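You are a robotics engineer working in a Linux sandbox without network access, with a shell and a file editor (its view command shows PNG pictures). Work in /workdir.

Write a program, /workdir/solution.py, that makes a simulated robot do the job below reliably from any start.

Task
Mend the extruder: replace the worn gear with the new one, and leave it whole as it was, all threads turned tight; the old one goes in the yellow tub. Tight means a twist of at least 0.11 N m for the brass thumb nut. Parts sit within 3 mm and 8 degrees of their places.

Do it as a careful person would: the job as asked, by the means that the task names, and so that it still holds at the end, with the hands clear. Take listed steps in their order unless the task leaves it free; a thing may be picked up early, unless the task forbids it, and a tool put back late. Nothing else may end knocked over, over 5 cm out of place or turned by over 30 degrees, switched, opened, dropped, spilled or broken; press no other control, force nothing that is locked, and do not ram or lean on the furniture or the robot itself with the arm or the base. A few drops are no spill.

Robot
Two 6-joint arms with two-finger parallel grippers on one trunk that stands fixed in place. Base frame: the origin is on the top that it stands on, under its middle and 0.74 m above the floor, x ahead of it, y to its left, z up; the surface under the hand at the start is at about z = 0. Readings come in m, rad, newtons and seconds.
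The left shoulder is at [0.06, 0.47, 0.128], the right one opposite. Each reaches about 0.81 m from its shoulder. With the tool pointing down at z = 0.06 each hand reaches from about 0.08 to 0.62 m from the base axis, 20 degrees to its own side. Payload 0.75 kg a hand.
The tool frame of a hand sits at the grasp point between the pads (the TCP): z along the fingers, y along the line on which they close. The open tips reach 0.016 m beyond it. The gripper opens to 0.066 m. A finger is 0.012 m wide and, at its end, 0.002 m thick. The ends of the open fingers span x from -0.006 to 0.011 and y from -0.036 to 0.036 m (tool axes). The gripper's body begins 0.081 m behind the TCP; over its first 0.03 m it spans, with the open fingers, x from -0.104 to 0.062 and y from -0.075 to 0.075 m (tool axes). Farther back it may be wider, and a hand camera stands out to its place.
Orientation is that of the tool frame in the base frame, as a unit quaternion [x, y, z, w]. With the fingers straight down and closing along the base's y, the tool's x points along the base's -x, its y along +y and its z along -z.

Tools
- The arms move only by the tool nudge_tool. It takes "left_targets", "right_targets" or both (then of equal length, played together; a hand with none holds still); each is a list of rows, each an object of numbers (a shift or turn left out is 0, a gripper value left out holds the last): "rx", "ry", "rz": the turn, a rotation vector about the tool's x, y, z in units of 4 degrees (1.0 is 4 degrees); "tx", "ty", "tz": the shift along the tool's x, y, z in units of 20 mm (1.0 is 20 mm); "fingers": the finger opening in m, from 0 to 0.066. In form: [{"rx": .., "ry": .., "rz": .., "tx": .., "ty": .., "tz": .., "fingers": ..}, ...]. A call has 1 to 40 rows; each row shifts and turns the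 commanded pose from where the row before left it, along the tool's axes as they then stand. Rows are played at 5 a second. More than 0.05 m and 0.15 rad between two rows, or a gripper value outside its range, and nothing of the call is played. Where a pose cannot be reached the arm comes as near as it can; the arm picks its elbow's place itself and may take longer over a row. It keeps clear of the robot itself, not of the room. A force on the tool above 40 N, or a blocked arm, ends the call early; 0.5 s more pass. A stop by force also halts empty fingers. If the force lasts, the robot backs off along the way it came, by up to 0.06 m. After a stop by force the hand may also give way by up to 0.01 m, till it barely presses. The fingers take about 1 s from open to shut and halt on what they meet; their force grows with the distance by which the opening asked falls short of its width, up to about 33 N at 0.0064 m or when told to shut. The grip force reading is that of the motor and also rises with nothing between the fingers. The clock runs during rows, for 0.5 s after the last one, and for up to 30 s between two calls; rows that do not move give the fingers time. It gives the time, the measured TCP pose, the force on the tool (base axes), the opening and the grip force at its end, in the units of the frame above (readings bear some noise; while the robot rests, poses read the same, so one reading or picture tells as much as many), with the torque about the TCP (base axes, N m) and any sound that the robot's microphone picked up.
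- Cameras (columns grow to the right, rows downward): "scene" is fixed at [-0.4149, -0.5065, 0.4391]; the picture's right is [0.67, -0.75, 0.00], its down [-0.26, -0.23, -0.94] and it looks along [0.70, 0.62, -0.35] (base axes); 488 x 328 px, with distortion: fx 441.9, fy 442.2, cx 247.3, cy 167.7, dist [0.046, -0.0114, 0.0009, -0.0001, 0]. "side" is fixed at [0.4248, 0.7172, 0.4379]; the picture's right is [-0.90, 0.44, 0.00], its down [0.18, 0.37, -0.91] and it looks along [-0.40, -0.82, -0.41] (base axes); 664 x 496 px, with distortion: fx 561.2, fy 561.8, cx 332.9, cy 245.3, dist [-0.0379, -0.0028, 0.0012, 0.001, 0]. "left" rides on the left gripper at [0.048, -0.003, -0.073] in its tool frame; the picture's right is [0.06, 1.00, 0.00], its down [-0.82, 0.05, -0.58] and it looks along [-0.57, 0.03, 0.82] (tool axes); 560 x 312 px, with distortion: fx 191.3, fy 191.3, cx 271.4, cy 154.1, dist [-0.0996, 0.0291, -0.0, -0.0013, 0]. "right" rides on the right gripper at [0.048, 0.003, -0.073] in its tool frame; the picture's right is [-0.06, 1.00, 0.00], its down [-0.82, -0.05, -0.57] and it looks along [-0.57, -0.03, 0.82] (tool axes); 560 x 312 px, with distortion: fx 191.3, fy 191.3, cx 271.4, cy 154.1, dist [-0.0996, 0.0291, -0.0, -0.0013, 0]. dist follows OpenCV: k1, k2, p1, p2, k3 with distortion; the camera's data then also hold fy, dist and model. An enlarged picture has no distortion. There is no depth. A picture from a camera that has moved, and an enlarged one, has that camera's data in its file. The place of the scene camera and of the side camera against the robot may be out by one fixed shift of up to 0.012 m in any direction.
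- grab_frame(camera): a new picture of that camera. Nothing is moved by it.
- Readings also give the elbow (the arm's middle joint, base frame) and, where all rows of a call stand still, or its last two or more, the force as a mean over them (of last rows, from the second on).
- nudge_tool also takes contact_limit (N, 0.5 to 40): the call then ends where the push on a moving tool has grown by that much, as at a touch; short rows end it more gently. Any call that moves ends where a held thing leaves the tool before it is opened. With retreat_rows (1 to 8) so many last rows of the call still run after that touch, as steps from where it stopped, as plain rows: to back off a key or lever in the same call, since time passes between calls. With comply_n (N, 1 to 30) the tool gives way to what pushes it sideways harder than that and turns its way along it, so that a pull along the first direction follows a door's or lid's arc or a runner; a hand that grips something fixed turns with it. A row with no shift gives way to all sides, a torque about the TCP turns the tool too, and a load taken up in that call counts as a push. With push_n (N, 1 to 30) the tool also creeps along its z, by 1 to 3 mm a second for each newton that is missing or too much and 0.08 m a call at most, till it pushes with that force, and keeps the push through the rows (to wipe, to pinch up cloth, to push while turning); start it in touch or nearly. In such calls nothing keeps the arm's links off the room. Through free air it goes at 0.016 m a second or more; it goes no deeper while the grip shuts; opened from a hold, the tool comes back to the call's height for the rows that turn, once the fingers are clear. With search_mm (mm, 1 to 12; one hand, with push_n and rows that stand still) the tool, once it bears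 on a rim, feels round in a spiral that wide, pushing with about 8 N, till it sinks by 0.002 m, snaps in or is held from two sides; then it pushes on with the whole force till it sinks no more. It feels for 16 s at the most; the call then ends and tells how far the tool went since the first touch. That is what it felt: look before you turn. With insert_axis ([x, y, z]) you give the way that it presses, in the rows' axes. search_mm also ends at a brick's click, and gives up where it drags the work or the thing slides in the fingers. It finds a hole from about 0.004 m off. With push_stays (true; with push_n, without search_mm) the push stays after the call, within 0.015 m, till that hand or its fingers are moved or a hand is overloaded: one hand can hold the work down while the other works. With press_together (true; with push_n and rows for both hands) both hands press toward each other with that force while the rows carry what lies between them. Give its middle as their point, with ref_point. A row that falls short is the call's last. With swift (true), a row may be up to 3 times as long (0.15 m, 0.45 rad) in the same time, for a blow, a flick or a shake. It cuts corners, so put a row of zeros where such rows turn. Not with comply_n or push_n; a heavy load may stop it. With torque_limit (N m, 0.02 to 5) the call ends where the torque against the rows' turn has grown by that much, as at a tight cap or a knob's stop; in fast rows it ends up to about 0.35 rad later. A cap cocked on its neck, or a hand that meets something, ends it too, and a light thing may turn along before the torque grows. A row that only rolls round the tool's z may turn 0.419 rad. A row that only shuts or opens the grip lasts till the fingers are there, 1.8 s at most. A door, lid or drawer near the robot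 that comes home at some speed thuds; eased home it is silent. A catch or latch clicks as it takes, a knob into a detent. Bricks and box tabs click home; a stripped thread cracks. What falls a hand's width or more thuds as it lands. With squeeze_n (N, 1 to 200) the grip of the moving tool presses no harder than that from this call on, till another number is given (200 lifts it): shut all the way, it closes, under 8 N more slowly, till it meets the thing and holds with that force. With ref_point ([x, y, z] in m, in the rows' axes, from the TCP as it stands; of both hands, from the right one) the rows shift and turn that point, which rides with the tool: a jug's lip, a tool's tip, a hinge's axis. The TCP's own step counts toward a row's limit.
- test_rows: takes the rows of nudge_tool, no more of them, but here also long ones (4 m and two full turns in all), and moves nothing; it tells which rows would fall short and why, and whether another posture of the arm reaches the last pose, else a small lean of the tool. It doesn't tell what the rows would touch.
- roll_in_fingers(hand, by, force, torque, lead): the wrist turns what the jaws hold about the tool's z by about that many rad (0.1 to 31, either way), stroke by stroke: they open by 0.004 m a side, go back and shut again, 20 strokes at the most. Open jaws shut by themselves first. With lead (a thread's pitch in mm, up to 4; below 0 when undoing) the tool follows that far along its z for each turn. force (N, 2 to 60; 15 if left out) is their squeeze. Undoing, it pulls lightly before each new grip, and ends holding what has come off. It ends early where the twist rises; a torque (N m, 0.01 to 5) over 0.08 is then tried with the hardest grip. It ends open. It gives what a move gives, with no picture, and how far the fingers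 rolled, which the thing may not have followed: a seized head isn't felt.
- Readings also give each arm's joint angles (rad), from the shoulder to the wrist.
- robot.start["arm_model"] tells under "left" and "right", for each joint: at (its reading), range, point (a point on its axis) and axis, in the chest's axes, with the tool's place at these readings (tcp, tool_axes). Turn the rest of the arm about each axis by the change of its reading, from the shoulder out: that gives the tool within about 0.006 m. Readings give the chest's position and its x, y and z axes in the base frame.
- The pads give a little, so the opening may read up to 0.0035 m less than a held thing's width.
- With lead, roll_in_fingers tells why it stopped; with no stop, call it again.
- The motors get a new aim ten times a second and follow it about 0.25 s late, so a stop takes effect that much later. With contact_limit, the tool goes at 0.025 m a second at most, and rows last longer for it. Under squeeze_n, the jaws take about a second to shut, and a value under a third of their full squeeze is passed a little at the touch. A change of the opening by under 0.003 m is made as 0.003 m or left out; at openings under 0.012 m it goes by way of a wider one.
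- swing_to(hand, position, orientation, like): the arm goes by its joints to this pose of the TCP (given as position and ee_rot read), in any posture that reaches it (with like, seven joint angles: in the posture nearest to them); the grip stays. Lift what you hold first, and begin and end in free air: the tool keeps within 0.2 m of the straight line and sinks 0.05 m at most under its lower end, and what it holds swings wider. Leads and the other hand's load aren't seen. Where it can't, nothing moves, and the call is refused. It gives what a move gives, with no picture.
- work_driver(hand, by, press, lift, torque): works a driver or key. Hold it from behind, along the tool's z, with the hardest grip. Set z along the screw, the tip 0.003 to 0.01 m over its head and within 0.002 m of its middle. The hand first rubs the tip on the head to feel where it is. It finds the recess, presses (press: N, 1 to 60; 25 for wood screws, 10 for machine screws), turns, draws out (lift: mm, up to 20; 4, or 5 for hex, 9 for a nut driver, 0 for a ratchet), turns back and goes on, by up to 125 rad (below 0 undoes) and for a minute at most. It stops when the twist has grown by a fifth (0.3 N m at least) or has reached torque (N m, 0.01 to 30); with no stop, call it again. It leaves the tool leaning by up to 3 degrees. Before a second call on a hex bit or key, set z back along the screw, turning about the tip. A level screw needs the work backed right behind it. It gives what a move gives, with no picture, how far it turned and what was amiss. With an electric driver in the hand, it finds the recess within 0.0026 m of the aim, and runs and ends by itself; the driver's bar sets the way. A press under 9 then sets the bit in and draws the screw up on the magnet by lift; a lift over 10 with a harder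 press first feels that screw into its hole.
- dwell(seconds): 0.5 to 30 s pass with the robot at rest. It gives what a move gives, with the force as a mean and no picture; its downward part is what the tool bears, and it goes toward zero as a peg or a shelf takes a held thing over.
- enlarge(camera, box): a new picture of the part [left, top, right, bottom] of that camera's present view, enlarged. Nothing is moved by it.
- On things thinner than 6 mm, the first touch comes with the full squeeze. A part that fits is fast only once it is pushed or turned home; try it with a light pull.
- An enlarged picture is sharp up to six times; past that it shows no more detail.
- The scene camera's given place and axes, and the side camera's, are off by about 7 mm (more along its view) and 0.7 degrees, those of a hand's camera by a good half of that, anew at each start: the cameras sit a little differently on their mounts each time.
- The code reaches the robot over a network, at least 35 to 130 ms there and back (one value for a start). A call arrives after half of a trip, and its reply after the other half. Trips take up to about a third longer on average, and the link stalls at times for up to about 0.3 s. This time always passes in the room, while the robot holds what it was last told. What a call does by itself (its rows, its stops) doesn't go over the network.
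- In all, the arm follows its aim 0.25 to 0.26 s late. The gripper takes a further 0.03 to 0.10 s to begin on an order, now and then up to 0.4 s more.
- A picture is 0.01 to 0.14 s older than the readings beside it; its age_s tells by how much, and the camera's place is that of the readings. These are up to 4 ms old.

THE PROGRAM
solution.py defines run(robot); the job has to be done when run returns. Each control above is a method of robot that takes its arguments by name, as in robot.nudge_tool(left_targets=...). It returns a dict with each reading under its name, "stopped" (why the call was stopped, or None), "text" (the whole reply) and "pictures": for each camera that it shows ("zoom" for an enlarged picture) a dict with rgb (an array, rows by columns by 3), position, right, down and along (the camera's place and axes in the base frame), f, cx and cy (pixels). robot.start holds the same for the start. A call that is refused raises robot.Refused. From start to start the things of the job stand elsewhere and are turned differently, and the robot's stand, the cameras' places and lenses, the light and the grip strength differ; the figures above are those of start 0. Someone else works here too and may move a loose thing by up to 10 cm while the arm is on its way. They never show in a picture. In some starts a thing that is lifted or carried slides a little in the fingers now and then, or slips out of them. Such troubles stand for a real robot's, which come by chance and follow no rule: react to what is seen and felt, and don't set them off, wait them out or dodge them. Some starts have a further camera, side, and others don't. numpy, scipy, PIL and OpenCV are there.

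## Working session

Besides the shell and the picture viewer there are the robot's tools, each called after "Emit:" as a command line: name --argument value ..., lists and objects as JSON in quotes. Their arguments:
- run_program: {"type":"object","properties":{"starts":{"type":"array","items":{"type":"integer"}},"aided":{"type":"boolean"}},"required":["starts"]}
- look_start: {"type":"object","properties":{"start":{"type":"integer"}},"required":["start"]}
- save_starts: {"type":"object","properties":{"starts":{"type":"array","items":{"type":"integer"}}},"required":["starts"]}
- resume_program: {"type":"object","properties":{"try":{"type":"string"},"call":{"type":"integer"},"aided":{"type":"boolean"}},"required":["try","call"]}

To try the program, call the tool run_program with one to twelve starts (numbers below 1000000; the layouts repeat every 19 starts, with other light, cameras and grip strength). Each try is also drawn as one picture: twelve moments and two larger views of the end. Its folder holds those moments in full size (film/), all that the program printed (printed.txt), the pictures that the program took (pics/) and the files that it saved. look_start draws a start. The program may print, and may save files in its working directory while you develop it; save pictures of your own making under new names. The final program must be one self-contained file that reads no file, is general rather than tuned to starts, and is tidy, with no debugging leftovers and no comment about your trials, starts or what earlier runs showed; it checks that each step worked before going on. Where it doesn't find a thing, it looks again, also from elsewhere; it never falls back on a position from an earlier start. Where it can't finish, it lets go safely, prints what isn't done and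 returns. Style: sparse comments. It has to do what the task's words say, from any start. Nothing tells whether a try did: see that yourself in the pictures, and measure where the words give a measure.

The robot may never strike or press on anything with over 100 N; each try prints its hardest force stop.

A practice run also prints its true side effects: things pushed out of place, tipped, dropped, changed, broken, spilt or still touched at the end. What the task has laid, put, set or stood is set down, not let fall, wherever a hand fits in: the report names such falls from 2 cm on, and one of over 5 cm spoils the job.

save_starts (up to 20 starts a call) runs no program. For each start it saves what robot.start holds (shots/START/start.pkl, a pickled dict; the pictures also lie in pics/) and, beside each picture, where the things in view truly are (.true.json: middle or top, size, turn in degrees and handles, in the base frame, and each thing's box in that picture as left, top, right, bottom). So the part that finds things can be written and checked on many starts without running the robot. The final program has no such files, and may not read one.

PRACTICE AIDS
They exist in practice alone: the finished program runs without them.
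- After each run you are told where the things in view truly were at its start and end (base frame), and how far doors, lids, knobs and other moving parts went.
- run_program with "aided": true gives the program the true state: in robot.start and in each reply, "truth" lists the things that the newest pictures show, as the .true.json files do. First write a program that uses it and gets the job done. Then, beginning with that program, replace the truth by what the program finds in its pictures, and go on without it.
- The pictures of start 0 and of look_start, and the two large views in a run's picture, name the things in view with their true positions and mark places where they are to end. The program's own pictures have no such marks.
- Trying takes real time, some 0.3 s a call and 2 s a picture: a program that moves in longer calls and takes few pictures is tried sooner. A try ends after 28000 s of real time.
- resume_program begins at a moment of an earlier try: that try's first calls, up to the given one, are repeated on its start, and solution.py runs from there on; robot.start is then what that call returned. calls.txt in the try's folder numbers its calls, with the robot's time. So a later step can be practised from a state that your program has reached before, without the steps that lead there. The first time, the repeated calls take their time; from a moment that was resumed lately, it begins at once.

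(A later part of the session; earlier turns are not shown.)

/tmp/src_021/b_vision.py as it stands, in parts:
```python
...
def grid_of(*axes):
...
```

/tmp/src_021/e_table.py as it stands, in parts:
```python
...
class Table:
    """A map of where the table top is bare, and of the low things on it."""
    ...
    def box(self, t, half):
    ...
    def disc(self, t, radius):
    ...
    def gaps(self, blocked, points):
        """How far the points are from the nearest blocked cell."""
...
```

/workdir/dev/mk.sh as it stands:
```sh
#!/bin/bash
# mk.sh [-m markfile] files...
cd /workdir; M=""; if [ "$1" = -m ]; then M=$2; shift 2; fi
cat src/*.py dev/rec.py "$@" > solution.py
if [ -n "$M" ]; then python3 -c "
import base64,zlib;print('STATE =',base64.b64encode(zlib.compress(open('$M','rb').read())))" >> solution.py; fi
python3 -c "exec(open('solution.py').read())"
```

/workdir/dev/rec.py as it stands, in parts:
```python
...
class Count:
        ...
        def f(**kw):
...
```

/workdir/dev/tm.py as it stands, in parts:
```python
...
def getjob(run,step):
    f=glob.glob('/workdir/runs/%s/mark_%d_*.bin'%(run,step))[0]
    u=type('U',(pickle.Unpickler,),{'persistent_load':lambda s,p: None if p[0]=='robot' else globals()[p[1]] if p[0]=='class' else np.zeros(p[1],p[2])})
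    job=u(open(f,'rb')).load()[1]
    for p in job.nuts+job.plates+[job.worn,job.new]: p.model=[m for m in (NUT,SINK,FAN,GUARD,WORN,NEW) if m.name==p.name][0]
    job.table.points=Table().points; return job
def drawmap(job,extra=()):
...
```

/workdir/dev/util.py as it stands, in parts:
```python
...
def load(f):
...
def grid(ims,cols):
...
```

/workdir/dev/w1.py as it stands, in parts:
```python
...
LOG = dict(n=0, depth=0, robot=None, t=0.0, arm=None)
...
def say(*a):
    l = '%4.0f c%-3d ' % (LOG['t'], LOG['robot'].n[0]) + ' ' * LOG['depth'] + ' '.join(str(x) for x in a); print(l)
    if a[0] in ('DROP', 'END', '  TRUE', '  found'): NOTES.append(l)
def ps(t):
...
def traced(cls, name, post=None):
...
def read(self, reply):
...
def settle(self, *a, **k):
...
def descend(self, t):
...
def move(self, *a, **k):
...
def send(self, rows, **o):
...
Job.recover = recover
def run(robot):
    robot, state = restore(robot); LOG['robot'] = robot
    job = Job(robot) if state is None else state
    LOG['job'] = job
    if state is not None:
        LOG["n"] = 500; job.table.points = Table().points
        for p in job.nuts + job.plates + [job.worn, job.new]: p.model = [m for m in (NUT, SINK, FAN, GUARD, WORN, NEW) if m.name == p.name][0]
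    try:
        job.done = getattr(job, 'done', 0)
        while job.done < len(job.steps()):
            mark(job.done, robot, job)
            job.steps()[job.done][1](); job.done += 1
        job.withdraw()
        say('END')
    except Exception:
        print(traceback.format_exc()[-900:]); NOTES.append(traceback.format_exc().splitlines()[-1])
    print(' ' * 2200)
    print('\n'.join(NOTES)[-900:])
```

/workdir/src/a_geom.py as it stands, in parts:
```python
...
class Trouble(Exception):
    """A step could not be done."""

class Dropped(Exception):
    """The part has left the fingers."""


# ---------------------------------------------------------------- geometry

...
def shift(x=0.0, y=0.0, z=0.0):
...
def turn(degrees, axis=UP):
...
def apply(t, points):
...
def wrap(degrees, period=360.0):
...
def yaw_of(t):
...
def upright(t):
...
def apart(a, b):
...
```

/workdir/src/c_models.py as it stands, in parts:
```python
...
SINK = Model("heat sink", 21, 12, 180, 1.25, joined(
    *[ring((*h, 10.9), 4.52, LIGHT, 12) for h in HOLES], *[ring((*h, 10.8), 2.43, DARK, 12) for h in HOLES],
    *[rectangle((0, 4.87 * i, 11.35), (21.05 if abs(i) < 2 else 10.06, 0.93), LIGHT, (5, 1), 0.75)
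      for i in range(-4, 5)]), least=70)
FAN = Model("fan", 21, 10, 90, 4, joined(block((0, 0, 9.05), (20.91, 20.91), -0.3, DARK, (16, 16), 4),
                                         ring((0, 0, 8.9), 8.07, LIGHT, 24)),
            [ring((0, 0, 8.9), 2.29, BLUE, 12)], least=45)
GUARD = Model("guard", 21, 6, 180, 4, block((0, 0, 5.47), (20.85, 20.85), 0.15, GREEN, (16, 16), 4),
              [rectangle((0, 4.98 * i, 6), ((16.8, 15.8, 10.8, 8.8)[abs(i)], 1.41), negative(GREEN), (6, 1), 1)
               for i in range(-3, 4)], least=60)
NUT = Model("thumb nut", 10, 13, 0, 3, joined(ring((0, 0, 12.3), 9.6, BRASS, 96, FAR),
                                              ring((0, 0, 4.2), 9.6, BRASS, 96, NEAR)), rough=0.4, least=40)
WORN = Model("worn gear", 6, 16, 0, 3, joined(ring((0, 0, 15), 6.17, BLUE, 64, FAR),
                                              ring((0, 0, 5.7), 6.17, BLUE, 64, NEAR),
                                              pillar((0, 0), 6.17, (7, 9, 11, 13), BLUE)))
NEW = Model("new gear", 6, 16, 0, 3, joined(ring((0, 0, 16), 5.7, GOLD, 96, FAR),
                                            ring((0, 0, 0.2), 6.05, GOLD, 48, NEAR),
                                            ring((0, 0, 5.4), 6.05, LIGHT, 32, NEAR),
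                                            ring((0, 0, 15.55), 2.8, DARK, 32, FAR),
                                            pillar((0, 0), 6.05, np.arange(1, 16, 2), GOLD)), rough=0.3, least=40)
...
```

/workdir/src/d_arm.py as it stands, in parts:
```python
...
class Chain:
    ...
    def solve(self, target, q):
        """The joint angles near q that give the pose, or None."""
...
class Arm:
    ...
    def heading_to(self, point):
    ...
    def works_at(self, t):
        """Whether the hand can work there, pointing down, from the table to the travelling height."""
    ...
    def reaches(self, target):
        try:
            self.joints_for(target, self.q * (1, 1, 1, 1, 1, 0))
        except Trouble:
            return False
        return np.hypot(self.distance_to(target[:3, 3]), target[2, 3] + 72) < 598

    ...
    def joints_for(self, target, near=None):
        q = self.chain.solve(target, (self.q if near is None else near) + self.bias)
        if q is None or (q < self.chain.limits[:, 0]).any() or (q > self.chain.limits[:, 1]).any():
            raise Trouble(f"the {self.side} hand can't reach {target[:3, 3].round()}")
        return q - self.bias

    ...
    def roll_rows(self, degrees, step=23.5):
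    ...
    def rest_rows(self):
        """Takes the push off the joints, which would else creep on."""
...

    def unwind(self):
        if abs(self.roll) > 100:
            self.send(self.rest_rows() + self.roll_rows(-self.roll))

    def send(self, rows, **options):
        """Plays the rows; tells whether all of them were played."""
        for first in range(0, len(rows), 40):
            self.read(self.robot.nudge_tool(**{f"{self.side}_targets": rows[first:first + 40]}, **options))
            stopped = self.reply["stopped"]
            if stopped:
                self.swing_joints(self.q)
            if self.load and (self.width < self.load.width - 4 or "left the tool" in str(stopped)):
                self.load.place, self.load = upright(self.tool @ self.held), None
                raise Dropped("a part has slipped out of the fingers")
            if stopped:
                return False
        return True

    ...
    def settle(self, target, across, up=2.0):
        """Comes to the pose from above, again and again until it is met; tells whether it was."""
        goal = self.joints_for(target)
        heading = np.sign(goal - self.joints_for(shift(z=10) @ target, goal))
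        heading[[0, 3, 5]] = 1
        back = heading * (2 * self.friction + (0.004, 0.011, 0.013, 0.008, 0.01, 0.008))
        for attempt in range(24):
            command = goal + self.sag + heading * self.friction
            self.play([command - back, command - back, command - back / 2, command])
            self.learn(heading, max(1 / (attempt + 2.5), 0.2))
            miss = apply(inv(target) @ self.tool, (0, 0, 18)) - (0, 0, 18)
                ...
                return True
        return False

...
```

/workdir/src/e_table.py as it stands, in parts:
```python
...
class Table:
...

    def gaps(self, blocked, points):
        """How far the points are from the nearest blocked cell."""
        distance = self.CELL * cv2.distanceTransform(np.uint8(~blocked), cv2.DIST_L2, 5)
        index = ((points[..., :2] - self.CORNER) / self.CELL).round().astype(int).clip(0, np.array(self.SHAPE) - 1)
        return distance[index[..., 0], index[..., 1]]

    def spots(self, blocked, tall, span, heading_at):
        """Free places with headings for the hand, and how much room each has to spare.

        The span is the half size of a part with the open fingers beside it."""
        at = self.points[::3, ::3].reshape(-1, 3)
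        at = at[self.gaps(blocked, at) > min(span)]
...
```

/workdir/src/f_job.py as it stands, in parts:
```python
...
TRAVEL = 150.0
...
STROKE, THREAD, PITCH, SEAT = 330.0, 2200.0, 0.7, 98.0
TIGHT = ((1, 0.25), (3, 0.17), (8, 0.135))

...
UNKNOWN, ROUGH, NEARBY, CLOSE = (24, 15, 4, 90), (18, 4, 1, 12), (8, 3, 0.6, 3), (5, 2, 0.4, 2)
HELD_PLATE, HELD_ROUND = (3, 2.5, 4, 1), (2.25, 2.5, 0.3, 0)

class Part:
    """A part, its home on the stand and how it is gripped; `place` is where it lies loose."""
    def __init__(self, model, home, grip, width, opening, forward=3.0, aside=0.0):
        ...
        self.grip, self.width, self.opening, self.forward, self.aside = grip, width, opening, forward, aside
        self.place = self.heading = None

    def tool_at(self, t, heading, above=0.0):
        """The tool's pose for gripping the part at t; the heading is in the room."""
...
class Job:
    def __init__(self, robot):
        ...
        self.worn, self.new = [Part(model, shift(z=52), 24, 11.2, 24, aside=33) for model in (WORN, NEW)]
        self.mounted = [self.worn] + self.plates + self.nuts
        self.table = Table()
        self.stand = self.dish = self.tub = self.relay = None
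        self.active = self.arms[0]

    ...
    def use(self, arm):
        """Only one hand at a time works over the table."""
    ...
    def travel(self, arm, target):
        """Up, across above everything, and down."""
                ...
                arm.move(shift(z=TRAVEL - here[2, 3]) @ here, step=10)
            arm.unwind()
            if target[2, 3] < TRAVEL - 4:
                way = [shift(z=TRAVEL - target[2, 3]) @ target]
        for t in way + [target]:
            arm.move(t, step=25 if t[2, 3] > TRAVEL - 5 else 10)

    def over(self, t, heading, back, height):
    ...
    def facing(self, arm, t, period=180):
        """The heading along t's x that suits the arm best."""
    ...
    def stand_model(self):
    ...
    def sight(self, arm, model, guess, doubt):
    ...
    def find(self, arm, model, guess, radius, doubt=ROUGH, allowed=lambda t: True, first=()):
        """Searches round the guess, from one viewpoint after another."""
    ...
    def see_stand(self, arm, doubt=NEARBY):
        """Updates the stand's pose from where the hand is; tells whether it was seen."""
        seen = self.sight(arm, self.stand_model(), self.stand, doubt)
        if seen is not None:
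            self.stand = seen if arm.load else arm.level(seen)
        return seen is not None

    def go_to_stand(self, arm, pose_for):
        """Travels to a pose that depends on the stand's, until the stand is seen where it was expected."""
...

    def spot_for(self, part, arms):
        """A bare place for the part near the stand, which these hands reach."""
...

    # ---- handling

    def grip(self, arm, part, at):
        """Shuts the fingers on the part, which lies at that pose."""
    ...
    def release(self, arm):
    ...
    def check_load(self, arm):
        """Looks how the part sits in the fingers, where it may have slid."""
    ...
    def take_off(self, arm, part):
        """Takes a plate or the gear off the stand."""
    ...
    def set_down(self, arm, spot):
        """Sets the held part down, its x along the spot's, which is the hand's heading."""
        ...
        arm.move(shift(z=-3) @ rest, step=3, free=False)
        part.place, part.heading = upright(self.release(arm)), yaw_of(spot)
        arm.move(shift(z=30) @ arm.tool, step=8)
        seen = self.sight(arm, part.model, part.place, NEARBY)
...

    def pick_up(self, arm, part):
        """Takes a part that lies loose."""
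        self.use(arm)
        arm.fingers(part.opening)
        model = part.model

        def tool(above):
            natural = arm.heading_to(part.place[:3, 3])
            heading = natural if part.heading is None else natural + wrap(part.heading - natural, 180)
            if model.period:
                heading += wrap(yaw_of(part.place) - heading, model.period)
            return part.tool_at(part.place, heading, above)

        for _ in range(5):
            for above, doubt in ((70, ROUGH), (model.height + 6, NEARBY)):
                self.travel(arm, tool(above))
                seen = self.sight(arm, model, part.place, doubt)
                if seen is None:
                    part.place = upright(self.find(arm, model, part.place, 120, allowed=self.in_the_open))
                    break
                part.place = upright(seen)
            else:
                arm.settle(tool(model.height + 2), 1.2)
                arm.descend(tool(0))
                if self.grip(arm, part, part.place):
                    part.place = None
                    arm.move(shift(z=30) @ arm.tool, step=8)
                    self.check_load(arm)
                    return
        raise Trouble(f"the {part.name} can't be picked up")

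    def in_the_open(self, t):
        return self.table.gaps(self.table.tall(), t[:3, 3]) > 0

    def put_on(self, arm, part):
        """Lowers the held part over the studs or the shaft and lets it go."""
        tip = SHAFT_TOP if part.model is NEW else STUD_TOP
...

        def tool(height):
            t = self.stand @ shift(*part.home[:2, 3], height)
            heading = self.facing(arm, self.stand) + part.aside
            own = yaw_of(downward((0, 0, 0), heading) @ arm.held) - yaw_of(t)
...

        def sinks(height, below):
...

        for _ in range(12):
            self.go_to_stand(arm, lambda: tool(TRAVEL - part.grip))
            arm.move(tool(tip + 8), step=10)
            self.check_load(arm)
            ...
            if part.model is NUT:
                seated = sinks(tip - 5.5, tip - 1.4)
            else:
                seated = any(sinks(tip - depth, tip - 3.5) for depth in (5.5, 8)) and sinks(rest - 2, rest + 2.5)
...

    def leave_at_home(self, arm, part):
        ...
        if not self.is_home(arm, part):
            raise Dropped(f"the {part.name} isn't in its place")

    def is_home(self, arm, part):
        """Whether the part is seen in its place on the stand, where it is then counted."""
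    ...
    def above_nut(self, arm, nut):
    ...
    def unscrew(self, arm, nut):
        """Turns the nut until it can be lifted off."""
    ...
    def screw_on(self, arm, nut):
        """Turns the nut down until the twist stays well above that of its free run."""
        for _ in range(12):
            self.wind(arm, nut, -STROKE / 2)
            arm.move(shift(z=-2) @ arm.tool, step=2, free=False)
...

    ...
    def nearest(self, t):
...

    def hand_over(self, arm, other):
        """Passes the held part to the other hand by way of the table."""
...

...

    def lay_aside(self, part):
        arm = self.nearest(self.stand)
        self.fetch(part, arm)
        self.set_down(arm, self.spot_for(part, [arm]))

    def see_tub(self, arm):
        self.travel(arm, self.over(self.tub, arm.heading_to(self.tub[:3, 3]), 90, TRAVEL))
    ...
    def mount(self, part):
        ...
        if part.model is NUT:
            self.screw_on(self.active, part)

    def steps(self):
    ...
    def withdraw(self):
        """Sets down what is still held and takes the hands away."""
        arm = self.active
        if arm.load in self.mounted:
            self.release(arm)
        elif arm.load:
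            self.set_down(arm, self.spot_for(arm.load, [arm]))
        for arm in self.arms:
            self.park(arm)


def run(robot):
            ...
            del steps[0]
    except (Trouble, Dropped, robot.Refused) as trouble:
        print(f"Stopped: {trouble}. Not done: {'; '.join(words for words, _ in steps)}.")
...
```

```bash
cd /workdir && cp -r src /tmp/src_023 && python3 - <<'E'
import re
def sub(f,a,b,n=1):
    s=open(f).read(); assert s.count(a)>=1,(f,a); assert n!=1 or s.count(a)==1,(f,a,s.count(a)); open(f,'w').write(s.replace(a,b))
A,D,T,J='src/a_geom.py','src/d_arm.py','src/e_table.py','src/f_job.py'
sub(A,'''

class Dropped(Exception):
    """The part has left the fingers."""
''','')
sub(D,'''            self.joints_for(target, self.q * (1, 1, 1, 1, 1, 0))
''','''            self.joints_for(target)
''')
sub(D,'''        q = self.chain.solve(target, (self.q if near is None else near) + self.bias)
''','''        q = self.chain.solve(target, (self.q if near is None else near) + self.bias)
        if q is not None and near is None:
            q[5] = wrap(q[5], 2 * np.pi)
''')
sub(D,'''    def unwind(self):
        if abs(self.roll) > 100:
            self.send(self.rest_rows() + self.roll_rows(-self.roll))
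''','''    def unwind(self, target):
        """Rolls the wrist first where the way to the target could else lead past its stop."""
        by = self.roll_sign * np.degrees(self.joints_for(target)[5] - self.q[5])
        if abs(by) > 80 or abs(self.roll) > 125:
            self.send(self.rest_rows() + self.roll_rows(by))
''')
sub(D,'''                self.load.place, self.load = upright(self.tool @ self.held), None
                raise Dropped("a part has slipped out of the fingers")
''','''                part, self.load = self.load, None
                part.place, part.lost = upright(self.tool @ self.held), True
                raise Trouble(f"the {part.name} has slipped out of the fingers")
''')
s=open(T).read()
i=s.index('    def gaps(')
s=s[:i]+'''    def gaps(self, blocked, points):
        """How far the points are from the blocked cells; below 0 among them."""
        outside, inside = [cv2.distanceTransform(np.uint8(cells), cv2.DIST_L2, 5) for cells in (~blocked, blocked)]
        index = ((points[..., :2] - self.CORNER) / self.CELL).round().astype(int).clip(0, np.array(self.SHAPE) - 1)
        return self.CELL * (outside - inside)[index[..., 0], index[..., 1]]

    def clearance(self, blocked, places, low, high):
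        """The least gap round a rectangle with these corners, laid at each of the places."""
        points = grid_of(*[np.linspace(a, b, 9) for a, b in zip(low, high)], [0], [1])
        return self.gaps(blocked, points @ np.transpose(places, (0, 2, 1))).min(1)
'''
open(T,'w').write(s)

sub(J,'''HELD_PLATE, HELD_ROUND''','''DITHER = [(0, 0), (0, 0), (1.2, 0), (-1.2, 0), (0, 1.2), (0, -1.2)]
HELD_PLATE, HELD_ROUND''')
s=open(J).read()
s=s.replace('DITHER = [(0, 0), (0, 0), (1.2, 0), (-1.2, 0), (0, 1.2), (0, -1.2)]\n','').replace('''TIGHT = (''','''DITHER = [(0, 0), (0, 0), (1.2, 0), (-1.2, 0), (0, 1.2), (0, -1.2)]
TIGHT = (''')
open(J,'w').write(s)
sub(J,'''        self.place = self.heading = None
''','''        self.place, self.lost = None, False
''')
sub(J,'''        self.mounted = [self.worn] + self.plates + self.nuts
''','''        self.mounted = [self.worn] + self.plates + self.nuts
        self.parts = self.mounted + [self.new]
''')
sub(J,'''            arm.unwind()
            if target[2, 3] < TRAVEL - 4:
                way = [shift(z=TRAVEL - target[2, 3]) @ target]
''','''            arm.unwind(target)
            if target[2, 3] < TRAVEL - 4:
                way = [shift(z=TRAVEL - target[2, 3]) @ target]
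''')
sub(J,'''        seen = self.sight(arm, self.stand_model(), self.stand, doubt)
        if seen is not None:
''','''        guess = self.stand
        if arm.load:
            # A held part hides too much to tell the stand's height and tilt.
            guess = shift(*apply(guess, (0, 0, 50))[:2]) @ turn(yaw_of(guess))
            doubt = (doubt[0], 0.6, 0.15, doubt[3])
        seen = self.sight(arm, self.stand_model(), guess, doubt)
        if seen is not None:
''')
s=open(J).read()
i=s.index('    def spot_for('); j=s.index('    # ---- handling')
s=s[:i]+'''    # ---- room for the hand

    def room(self, part, places):
        """The room to spare for the open fingers and for the gripper's body; x at each place is the heading."""
        table = self.table
        tall = table.tall() | table.disc(self.stand, 36)
        blocked = tall | table.box(self.stand, (68, 53)) & (places[0][2, 3] < 7)
        for tray in (self.dish, self.tub):
            blocked |= table.box(tray, 62) & ~table.box(tray, 52)
        for other in self.parts:
            if other.place is not None and other is not part:
                blocked |= table.box(other.place, other.model.half + 2)
        span = np.array([max(part.model.half + 4, 16), part.opening / 2 + 12])
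        return table.clearance(blocked, places, -span, span), table.clearance(tall, places, (-62, -75), (104, 75))

    def spot_for(self, part, arms):
        """A bare place for the part near the stand, which these hands reach."""
        table = self.table
        taken = ~table.bare & table.low | table.box(self.dish, 62) | table.box(self.tub, 62)
        if self.relay is not None and len(arms) == 1:
            taken |= table.disc(self.relay, 32)
        points = table.points[::3, ::3].reshape(-1, 3)
        points = points[table.gaps(taken | table.tall(), points) > part.model.half + 8]
        spots = [(shift(*p) @ turn(arms[0].heading_to(p) + aside), aside) for p in points
                 if all(arm.works_at(shift(*p)) for arm in arms) for aside in range(-90, 91, 30)]
        if spots:
            fingers, body = self.room(part, [t for t, _ in spots])
            spare = np.minimum(fingers, body)
            cost = [apart(t, self.stand) + 0.3 * abs(aside) for t, aside in spots] - 8 * np.minimum(spare, 15)
            for fits in (spare > 0, (fingers > 0) & (body > -25)):
                if fits.any():
                    return spots[np.where(fits, cost, np.inf).argmin()][0]
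        raise Trouble(f"no free place for the {part.name}")

    def heading_for(self, arm, part):
        """The heading in which the hand best gets at the loose part."""
        natural, period = arm.heading_to(part.place[:3, 3]), part.model.period or 15
        asides = wrap(yaw_of(part.place) - natural + np.arange(0, 360, period))
        asides = asides[np.abs(asides) < 125]
        fingers, body = self.room(part, [shift(*part.place[:3, 3]) @ turn(natural + aside) for aside in asides])
        merit = np.minimum(fingers, 12) + 0.3 * np.minimum(body, 12) - 0.04 * np.abs(asides)
        return natural + asides[merit.argmax()]

'''+s[j:]
i=s.index('    def pick_up('); j=s.index('    def put_on(')
s=s[:i]+'''    def pick_up(self, arm, part):
        """Takes a part that lies loose, unless it turns out to lie where only the other hand can work."""
        self.use(arm)
        arm.fingers(part.opening)
        model = part.model

        def tool(above):
            return part.tool_at(part.place, heading + wrap(yaw_of(part.place) - heading, model.period or 1), above)

        for _ in range(5):
            if self.hand_for(part.place, arm) is not arm:
                return
            heading = self.heading_for(arm, part)
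            for above, doubt in ((70, ROUGH), (model.height + 6, NEARBY)):
                self.travel(arm, tool(above))
                seen = self.sight(arm, model, part.place, doubt)
                if seen is None:
                    self.find_loose(arm, part, part.place)
                    break
                part.place = upright(seen)
            else:
                arm.settle(tool(model.height + 2), 1.2)
                arm.descend(tool(0))
                if self.grip(arm, part, part.place):
                    part.place = None
                    arm.move(shift(z=30) @ arm.tool, step=8)
                    return self.check_load(arm)
        raise Trouble(f"the {part.name} can't be picked up")

    def find_loose(self, arm, part, guess):
        others = [other.place for other in self.parts if other is not part and other.place is not None]
        tall = self.table.tall()
        allowed = lambda t: self.table.gaps(tall, t[:3, 3]) > -10 and all(apart(t, other) > 14 for other in others)
        part.place = upright(self.find(arm, part.model, shift(z=-guess[2, 3]) @ guess, 120, allowed=allowed))

'''+s[j:]
open(J,'w').write(s)
sub(J,'''        part.place, part.heading = upright(self.release(arm)), yaw_of(spot)
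''','''        part.place = upright(self.release(arm))
''')
sub(J,'''            t = self.stand @ shift(*part.home[:2, 3], height)
''','''            t = self.stand @ shift(*part.home[:2, 3] + offset, height)
''')
sub(J,'''        for _ in range(12):
            self.go_to_stand(arm, lambda: tool(TRAVEL - part.grip))
''','''        for attempt, offset in enumerate(2 * DITHER):
            self.go_to_stand(arm, lambda: tool(TRAVEL - part.grip))
''')
sub(J,'''                seated = sinks(tip - 5.5, tip - 1.4)
''','''                seated = sinks(tip - 5.5, tip - 2.8 + 0.12 * attempt)
''')
sub(J,'''            raise Dropped(f"the {part.name} isn't in its place")
''','''            part.lost = True
            raise Trouble(f"the {part.name} isn't in its place")
''')
s=open(J).read()
i=s.index('    def hand_over('); j=s.index('    def lay_aside(')
s=s[:i]+'''    def hand_for(self, t, preferred):
        return preferred if preferred.works_at(t) else self.nearest(t)

    def recover(self, arm, part):
        """Finds a part that has slipped out of the fingers."""
        arm.fingers(part.opening)
        self.travel(arm, shift(z=max(TRAVEL - arm.tool[2, 3], 0)) @ arm.tool)
        if apart(part.place, self.stand) < 40:
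            for aside, back in ((part.aside, 0), (part.aside, 25), (-40, 0)):
                self.travel(arm, self.over(part.place, self.facing(arm, self.stand) + aside, back, TRAVEL))
                if self.is_home(arm, part):
                    return
        self.find_loose(arm, part, part.place)

    def let_go(self, arm):
        if arm.load in self.mounted:
            self.release(arm)
        elif arm.load:
            self.set_down(arm, self.spot_for(arm.load, [arm]))

    def persist(self, step, part):
        """Does the step, and begins it anew after a slip or a failure."""
        for tries_left in range(5, -1, -1):
            try:
                self.let_go(self.active)
                if part.lost:
                    self.recover(self.active, part)
                    part.lost = False
                return step(part)
            except Trouble:
                if not tries_left:
                    raise

    def fetch(self, part, arm):
        """Gets the part into that hand, if need be by way of the other and the table."""
        for _ in range(5):
            first = self.hand_for(self.stand if part in self.mounted else part.place, arm)
            if part not in self.mounted:
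                self.pick_up(first, part)
            elif part.model is NUT:
                self.unscrew(first, part)
            else:
                self.take_off(first, part)
            if arm.load:
                return
            if first.load:
                self.set_down(first, self.spot_for(part, [first, arm]))
        raise Trouble(f"the {part.name} is out of reach")

'''+s[j:]
open(J,'w').write(s)
sub(J,'''        arm = self.nearest(self.stand)
        self.fetch(part, arm)
        self.set_down(arm, self.spot_for(part, [arm]))
''','''        arm = self.nearest(self.stand)
        if part in self.mounted or apart(part.place, self.stand) < 90:
            self.fetch(part, arm)
            self.let_go(arm)
''')
sub(J,'''            self.screw_on(self.active, part)
''','''            self.screw_on(arm, part)
''')
sub(J,'''        """Turns the nut down until the twist stays well above that of its free run."""
''','''        """Turns the nut down until the twist stays well above that of its free run."""
        self.above_nut(arm, nut)
''')
sub(J,'''        arm = self.active
        if arm.load in self.mounted:
            self.release(arm)
        elif arm.load:
            self.set_down(arm, self.spot_for(arm.load, [arm]))
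        for arm in self.arms:
''','''        self.let_go(self.active)
        for arm in self.arms:
''')
sub(J,'(Trouble, Dropped, robot.Refused)','(Trouble, robot.Refused)',2)
E
grep -n 'Dropped\|\.heading\b\|in_the_open\|hand_over' src/*.py
python3 - <<'E'
s=open('/workdir/dev/w1.py').read()
s=s.replace("def run(robot):","""_T = Trouble.__init__
def trouble_init(self, *a):
    _T(self, *a)
    if not any(f.name == 'reaches' for f in traceback.extract_stack()): say('TROUBLE', *a)
Trouble.__init__ = trouble_init
traced(Job, 'heading_for', lambda s, r, arm, part: '%.0f aside %.0f' % (r, r - arm.heading_to(part.place[:3, 3])))
_fl = Job.find_loose
def find_loose(self, arm, part, guess):
    _fl(self, arm, part, guess); say('MOVED', part.name, ps(guess), '->', ps(part.place))
Job.find_loose = find_loose
def upgrade(job):
    job.table.points = Table().points
    job.parts = [job.worn] + job.plates + job.nuts + [job.new]
    for p in job.parts:
        p.model = [m for m in (NUT, SINK, FAN, GUARD, WORN, NEW) if m.name == p.name][0]; p.lost = getattr(p, 'lost', False)
def run(robot):""").replace("""        LOG["n"] = 500; job.table.points = Table().points
        for p in job.nuts + job.plates + [job.worn, job.new]: p.model = [m for m in (NUT, SINK, FAN, GUARD, WORN, NEW) if m.name == p.name][0]
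""","""        LOG["n"] = 500; upgrade(job)
""").replace("('DROP', 'END', '  TRUE', '  found')","('DROP', 'END', '  TRUE', '  found', 'TROUBLE', 'MOVED')")
open('/workdir/dev/w1.py','w').write(s)
s=open('/workdir/dev/tm.py').read()
s=s.replace("job.table.points=Table().points; return job","job.table.points=Table().points; job.parts=[job.worn]+job.plates+job.nuts+[job.new]; return job")
open('/workdir/dev/tm.py','w').write(s)
E
cat > dev/cap.py <<'E'
__name__='cap'
exec(open('/workdir/dev/tm.py').read().split("if __name__")[0])
ims=[]
for run in sorted(glob.glob('/workdir/runs/02[13]_*')):
    run=os.path.basename(run); job=getjob(run,1); arm=job.nearest(job.stand); out=[]; t0=time.time()
    if job.relay is not None: job.relay=None; job.relay=job.spot_for(job.new,job.arms)
    extra=[Part(FAN,np.eye(4),18,41,58) for i in range(2)]; job.parts+=extra
    try:
        for p in job.nuts+job.plates+extra:
            t=job.spot_for(p,[arm]); f,b=job.room(p,[t]); p.place=t
            out.append('%d/%d/%d/%d'%(apart(t,job.stand),f[0],b[0],wrap(yaw_of(t)-arm.heading_to(t[:3,3]))))
    except Trouble: pass
    hs=[int(wrap(job.heading_for(arm,p)-yaw_of(p.place))) for p in job.nuts+job.plates if p.place is not None]
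    l=job.arms[0]; hs.append(int(wrap(job.heading_for(l,job.new)-l.heading_to(job.new.place[:3,3]))))
    print(run,int(run[9:])%19,' '.join(out),hs,'%.1fs'%(time.time()-t0),flush=True)
    if int(run[9:]) in (46,65,57,63): ims.append(drawmap(job))
cv2.imwrite('/workdir/pics/m.png',grid(ims,2))
E
python3 dev/cap.py
```

```text
021_start41 3 118/28/15/30 129/15/17/0 129/31/15/30 159/15/21/0 176/20/25/0 211/17/42/0 225/20/78/0 [0, 0, 0, 0, 0, 0] 1.0s
021_start44 6 124/21/10/-30 170/15/15/-60 239/15/24/0 286/15/31/0 273/17/15/60 291/14/84/0 317/15/59/0 [0, 15, 0, 0, 0, -2] 1.1s
021_start45 7 134/25/17/-60 175/15/31/30 134/7/7/30 150/7/5/60 262/15/17/0 195/7/7/-60 288/20/20/30 [60, -15, 0, 0, 0, -7] 1.1s
021_start46 8 121/24/10/0 146/26/21/30 170/45/17/-60 166/10/14/0 171/14/20/-90 221/21/21/-90 272/7/5/-90 [0, 15, 0, 0, 0, 6] 0.8s
021_start47 9 139/21/17/-60 162/58/15/60 181/14/14/60 226/15/49/0 251/17/25/-59 295/25/20/30 312/25/20/-59 [-15, -15, 0, 0, 0, -21] 1.0s
021_start48 10 111/20/15/-30 136/15/36/0 124/20/15/-60 134/25/25/60 140/15/14/-30 123/15/10/-30 164/15/20/-30 [-15, 0, 0, 0, 0, 6] 1.2s
021_start49 11 127/30/15/0 113/15/15/-60 136/21/20/60 143/14/35/-60 134/10/20/30 204/15/65/0 204/14/20/-30 [0, 90, 0, 0, 0, 1] 0.9s
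021_start50 12 118/25/21/0 126/20/15/0 110/25/15/-60 155/37/15/0 162/20/28/0 170/25/25/-90 166/17/10/-30 [0, 0, 0, 0, 0, 1] 0.9s
021_start51 13 108/14/14/30 115/45/15/60 154/17/48/0 127/15/15/90 130/10/20/-30 174/21/15/-30 143/10/21/-30 [0, -90, 0, 0, 0, -5] 1.0s
021_start52 14 110/14/14/-30 130/38/17/-60 191/17/42/0 131/31/10/-90 130/14/5/-30 176/10/10/60 148/5/10/-30 [0, 15, 0, 0, 0, 3] 1.1s
021_start53 15 118/17/15/-30 149/20/15/-30 115/5/5/0 208/20/37/0 235/20/17/60 267/15/35/0 179/5/15/-60 [0, 45, 0, 0, 0, 1] 1.2s
021_start54 16 124/15/14/30 124/15/15/-90 126/28/10/0 172/15/20/0 182/17/15/0 230/15/30/0 297/15/25/0 [0, 90, 0, 0, 0, 5] 1.2s
023_start55 17 122/17/20/30 133/20/24/60 111/14/5/0 188/15/15/-60 271/15/15/0 269/21/15/-60 309/25/20/-30 [0, 60, 0, 0, 0, -6] 0.8s
023_start56 18 115/17/15/-30 136/32/21/-60 190/15/40/30 117/5/7/-90 257/17/25/30 201/7/5/60 294/25/25/30 [0, -15, 0, -180, 0, -6] 1.1s
023_start57 0 151/17/14/-30 100/7/5/30 205/17/15/-30 268/25/25/0 315/15/26/0 313/14/17/-90 320/21/14/90 [0, 15, 0, -89, 0, -3] 0.7s
023_start58 1 113/15/15/0 119/15/15/0 127/15/15/0 128/24/17/-30 137/28/15/60 147/15/31/-30 185/21/53/0 [0, 0, 0, 0, 0, 2] 1.1s
023_start59 2 123/28/20/30 131/21/15/30 182/20/24/0 177/15/30/30 124/15/7/0 123/7/5/0 193/24/17/-60 [-15, 0, 0, 0, 0, 3] 1.0s
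023_start60 3 118/30/15/30 129/15/17/0 128/30/15/30 158/15/21/0 176/20/25/0 210/17/20/0 225/20/86/0 [0, 0, 0, 0, 0, 1] 1.1s
023_start61 4 121/20/24/30 129/15/21/60 188/21/40/0 214/25/15/-90 148/7/5/-60 249/15/43/0 163/5/5/-30 [-75, -15, 0, 90, 0, 6] 1.0s
023_start62 5 137/21/15/30 135/17/24/60 117/20/10/0 187/15/45/-30 252/15/35/-30 174/21/5/-30 260/26/20/-30 [0, 0, 0, 0, 0, 0] 1.0s
023_start63 6 171/15/20/-60 123/7/7/60 241/15/31/0 235/15/14/90 274/20/20/30 288/17/36/0 292/14/90/0 [15, -15, 0, 0, 0, -2] 1.3s
023_start64 7 133/25/17/-60 118/15/10/30 169/17/17/60 132/7/10/30 194/10/10/-60 241/20/21/60 287/25/15/30 [150, 0, 0, 0, 0, -7] 1.2s
023_start65 8 120/24/15/0 165/17/15/0 135/21/10/30 170/43/17/-60 221/14/10/-60 165/5/-5/-90 112/10/-15/30 [0, 0, 0, 90, 0, 6] 0.7s
023_start66 9 169/20/15/60 213/15/25/0 234/25/25/-60 286/15/17/0 296/26/20/30 290/25/25/-60 341/26/25/30 [-15, 0, 0, 0, 0, -21] 1.0s
```

View /workdir/pics/m.png

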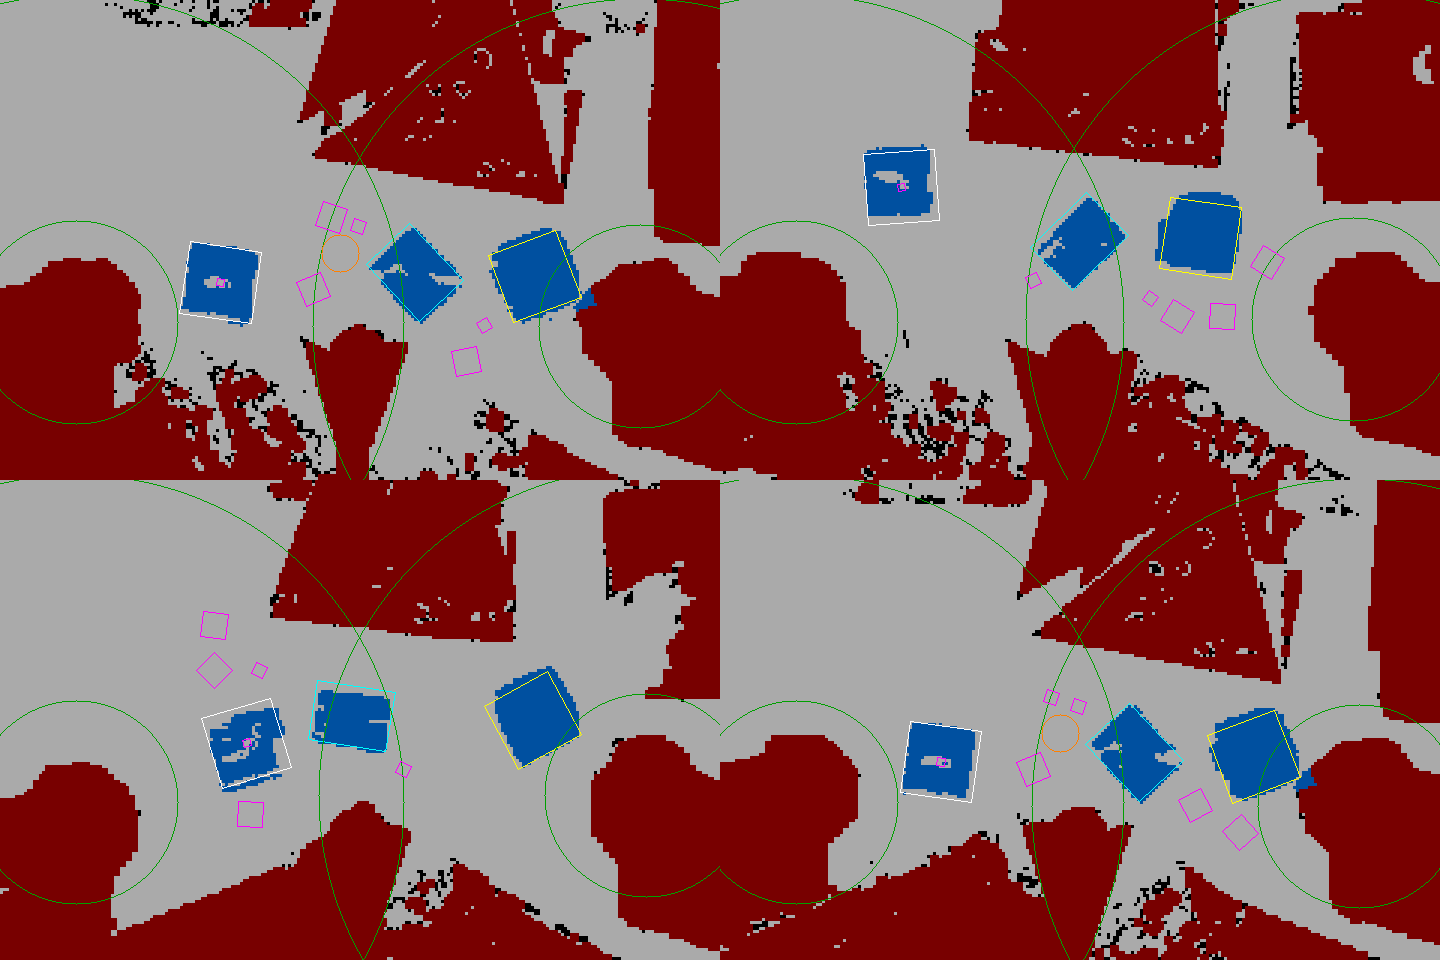

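```bash
cd /workdir && python3 - <<'E'
f='src/f_job.py'; s=open(f).read()
a='''        if part in self.mounted or apart(part.place, self.stand) < 90:
            self.fetch(part, arm)
            self.let_go(arm)
'''
assert a in s
s=s.replace(a,'''        self.fetch(part, arm)
        self.let_go(arm)
''').replace('- 8 * np.minimum(spare, 15)','- 12 * np.minimum(spare, 15)')
open(f,'w').write(s)
E
dev/mk.sh dev/w1.py; python3 -m pyflakes solution.py 2>/dev/null | head
```

```text
(no output)
```

Emit:
run_program --starts '[55,60,63,65,67,68,69,70,71,72,73,74]' --aided true

```text
start 55: the program ran to its end; ended at 894 s after 669 calls; force stops 0; side effects: none; picture: runs/024_start55/film.png
truly, at the start (base frame, m): extruder motor middle [0.236, -0.04, 0.053], turned -111.0 degrees; idler lever middle [0.223, -0.052, 0.06], turned -111.0 degrees; aluminium spacer middle [0.227, -0.02, 0.06], turned -111.0 degrees; heat sink middle [0.236, -0.04, 0.076], turned -111.0 degrees; cooling fan middle [0.236, -0.04, 0.087], turned -111.0 degrees; fan guard middle [0.236, -0.04, 0.095], turned -111.0 degrees; new gear middle [0.14, 0.269, 0.012], turned -122.0 degrees; brass thumb nut middle [0.227, -0.02, 0.104], turned -111.0 degrees; brass thumb nut middle [0.245, -0.06, 0.104], turned -111.0 degrees; worn gear middle [0.236, -0.04, 0.06], turned -111.0 degrees; yellow tub top [0.175, -0.246, 0.004], turned -65.0 degrees; extruder leaflet middle [0.42, -0.02, 0.133], turned -91.0 degrees; yellow tub middle [0.175, -0.246, 0.015], turned -65.0 degrees; spare part dish middle [0.14, 0.269, 0.006], turned -122.0 degrees; teal t-shirt middle [0.307, -0.552, 0.048], its own corners (two of the hem, then the upper outer ends) [[0.213, -0.561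, 0.007], [0.317, -0.534, 0.006], [0.226, -0.682, 0.016], [0.238, -0.493, 0.005]], the middle of its top edge [0.417, -0.585, 0.009], 12% lying open
truly, at the end (base frame, m): extruder motor middle [0.236, -0.046, 0.053], turned -113.0 degrees; idler lever middle [0.222, -0.057, 0.06], turned -113.0 degrees; aluminium spacer middle [0.227, -0.025, 0.06], turned -113.0 degrees; heat sink middle [0.236, -0.045, 0.076], turned -113.0 degrees; cooling fan middle [0.236, -0.045, 0.087], turned -113.0 degrees; fan guard middle [0.236, -0.046, 0.095], turned -113.0 degrees; new gear middle [0.236, -0.046, 0.06], turned -126.0 degrees; brass thumb nut middle [0.228, -0.025, 0.104], turned -174.0 degrees; brass thumb nut middle [0.244, -0.066, 0.104], turned -139.0 degrees; worn gear middle [0.176, -0.241, 0.012], turned -149.0 degrees; yellow tub top [0.175, -0.246, 0.004], turned -65.0 degrees; teal t-shirt middle [0.307, -0.552, 0.048], its own corners (two of the hem, then the upper outer ends) [[0.213, -0.561, 0.007], [0.317, -0.534, 0.006], [0.226, -0.682, 0.016], [0.238, -0.493, 0.005]], the middle of its top edge [0.417, -0.585, 0.009], 12% lying open; spare part dish middle [0.14, 0.269, 0.006], turned -122.0 degrees; yellow tub middle [0.175, -0.246, 0.015], turned -65.0 degrees; wash basket middle [0.315, -0.575, 0.043], turned -90.0 degrees
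c663  is_home R thumb nut
 886 c664   p147 extruder ok sh 0.91 n 211 (238.7 -41.2 0.4 y67.2 t0.5) d [ 0.24  0.27 -0.03 -0.51 -0.89  0.01]
 886 c665   p148 thumb nut ok sh 0.97 n 93 (230.0 -20.8 97.3 y67.2 t0.5) d [ 0.42 -0.31 -0.97 -0.   -0.02  0.  ]
 886 c665   -> True
 894 c669 END
                                                                                                                                                                                                                                                                                                                                                                                                                                                                                                                                                                                                                                                                                                                                                                                                                                                                                                                                                                                                                                                                                                                                                                                                                                                                                                                                                                                                                                                                                                                                                                                                                                                                                                                                                                                                                                                                                                                                                                                                                                                                                                                                                                                                   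                                                                                     
 894 c669 END

start 60: the program ran to its end; ended at 920 s after 671 calls; force stops 0; side effects: none; picture: runs/024_start60/film.png
truly, at the start (base frame, m): extruder motor middle [0.287, -0.065, 0.053], turned -71.0 degrees; idler lever middle [0.285, -0.082, 0.06], turned -71.0 degrees; aluminium spacer middle [0.268, -0.055, 0.06], turned -71.0 degrees; heat sink middle [0.287, -0.065, 0.076], turned -71.0 degrees; cooling fan middle [0.287, -0.065, 0.087], turned -71.0 degrees; fan guard middle [0.287, -0.065, 0.095], turned -71.0 degrees; new gear middle [0.247, 0.238, 0.012], turned -81.0 degrees; brass thumb nut middle [0.268, -0.055, 0.104], turned -71.0 degrees; brass thumb nut middle [0.307, -0.075, 0.104], turned -71.0 degrees; worn gear middle [0.287, -0.065, 0.06], turned -71.0 degrees; yellow tub top [0.334, -0.258, 0.004], turned -96.0 degrees; extruder leaflet middle [0.506, 0.057, 0.133], turned -84.0 degrees; yellow tub middle [0.334, -0.258, 0.015], turned -96.0 degrees; spare part dish middle [0.247, 0.238, 0.006], turned -81.0 degrees; teal t-shirt middle [0.407, -0.552, 0.048], its own corners (two of the hem, then the upper outer ends) [[0.313, -0.561, 0.007], [0.417, -0.534, 0.006], [0.326, -0.682, 0.016], [0.338, -0.493, 0.005]], the middle of its top edge [0.517, -0.585, 0.009], 12% lying open; wash basket middle [0.415, -0.575, 0.043], turned -90.0 degrees
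truly, at the end (base frame, m): extruder motor middle [0.287, -0.065, 0.053], turned -70.0 degrees; idler lever middle [0.285, -0.082, 0.06], turned -71.0 degrees; aluminium spacer middle [0.267, -0.055, 0.06], turned -71.0 degrees; heat sink middle [0.287, -0.065, 0.076], turned -71.0 degrees; cooling fan middle [0.287, -0.065, 0.087], turned -71.0 degrees; fan guard middle [0.286, -0.065, 0.095], turned -71.0 degrees; new gear middle [0.286, -0.065, 0.06], turned -53.0 degrees; brass thumb nut middle [0.267, -0.056, 0.104], turned -102.0 degrees; brass thumb nut middle [0.306, -0.075, 0.104], turned -80.0 degrees; worn gear middle [0.334, -0.255, 0.012], turned -176.0 degrees; yellow tub top [0.334, -0.257, 0.004], turned -96.0 degrees; spare part dish middle [0.247, 0.238, 0.006], turned -81.0 degrees; yellow tub middle [0.334, -0.257, 0.015], turned -96.0 degrees; teal t-shirt middle [0.407, -0.552, 0.048], its own corners (two of the hem, then the upper outer ends) [[0.313, -0.561, 0.007], [0.417, -0.534, 0.006], [0.326, -0.682, 0.016], [0.338, -0.493, 0.005]], the middle of its top edge [0.517, -0.585, 0.009], 12% lying open; wash basket middle [0.415, -0.575, 0.043], turned -90.0 degrees
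 t0.5) d [ 0.27  0.34 -0.5   0.74  0.13  0.07]
 912 c667   p154 thumb nut ok sh 0.97 n 93 (309.2 -70.5 97.1 y-70.5 t0.5) d [ 0.29  0.55 -0.57 -0.01 -0.04  0.  ]
 912 c667   -> True
 920 c671 END
                                                                                                                                                                                                                                                                                                                                                                                                                                                                                                                                                                                                                                                                                                                                                                                                                                                                                                                                                                                                                                                                                                                                                                                                                                                                                                                                                                                                                                                                                                                                                                                                                                                                                                                                                                                                                                                                                                                                                                                                                                                                                                                                                                                                                                                                                        
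 464 c315  MOVED heat sink (172.5 59.7 0.6 y-102.4 t0.0) -> (94.0 60.7 -0.5 y-102.3 t0.0)
 920 c671 END

start 63: the program ran to its end; ended at 871 s after 601 calls; force stops 0; side effects: none; picture: runs/024_start63/film.png
truly, at the start (base frame, m): extruder motor middle [0.211, 0.017, 0.053], turned -101.0 degrees; idler lever middle [0.2, 0.004, 0.06], turned -101.0 degrees; aluminium spacer middle [0.199, 0.036, 0.06], turned -101.0 degrees; heat sink middle [0.211, 0.017, 0.076], turned -101.0 degrees; cooling fan middle [0.211, 0.017, 0.087], turned -101.0 degrees; fan guard middle [0.211, 0.017, 0.095], turned -101.0 degrees; new gear middle [0.162, 0.193, 0.012], turned -73.0 degrees; brass thumb nut middle [0.199, 0.036, 0.104], turned -101.0 degrees; brass thumb nut middle [0.223, -0.001, 0.104], turned -101.0 degrees; worn gear middle [0.211, 0.017, 0.06], turned -101.0 degrees; yellow tub top [0.203, -0.288, 0.004], turned -64.0 degrees; extruder leaflet middle [0.446, -0.059, 0.133], turned -96.0 degrees; spare part dish middle [0.162, 0.193, 0.006], turned -73.0 degrees; yellow tub middle [0.203, -0.288, 0.015], turned -64.0 degrees; teal t-shirt middle [0.357, -0.552, 0.048], its own corners (two of the hem, then the upper outer ends) [[0.263, -0.561, 0.007], [0.367, -0.534, 0.006], [0.276, -0.682, 0.016], [0.288, -0.493, 0.005]], the middle of its top edge [0.467, -0.585, 0.009], 12% lying open
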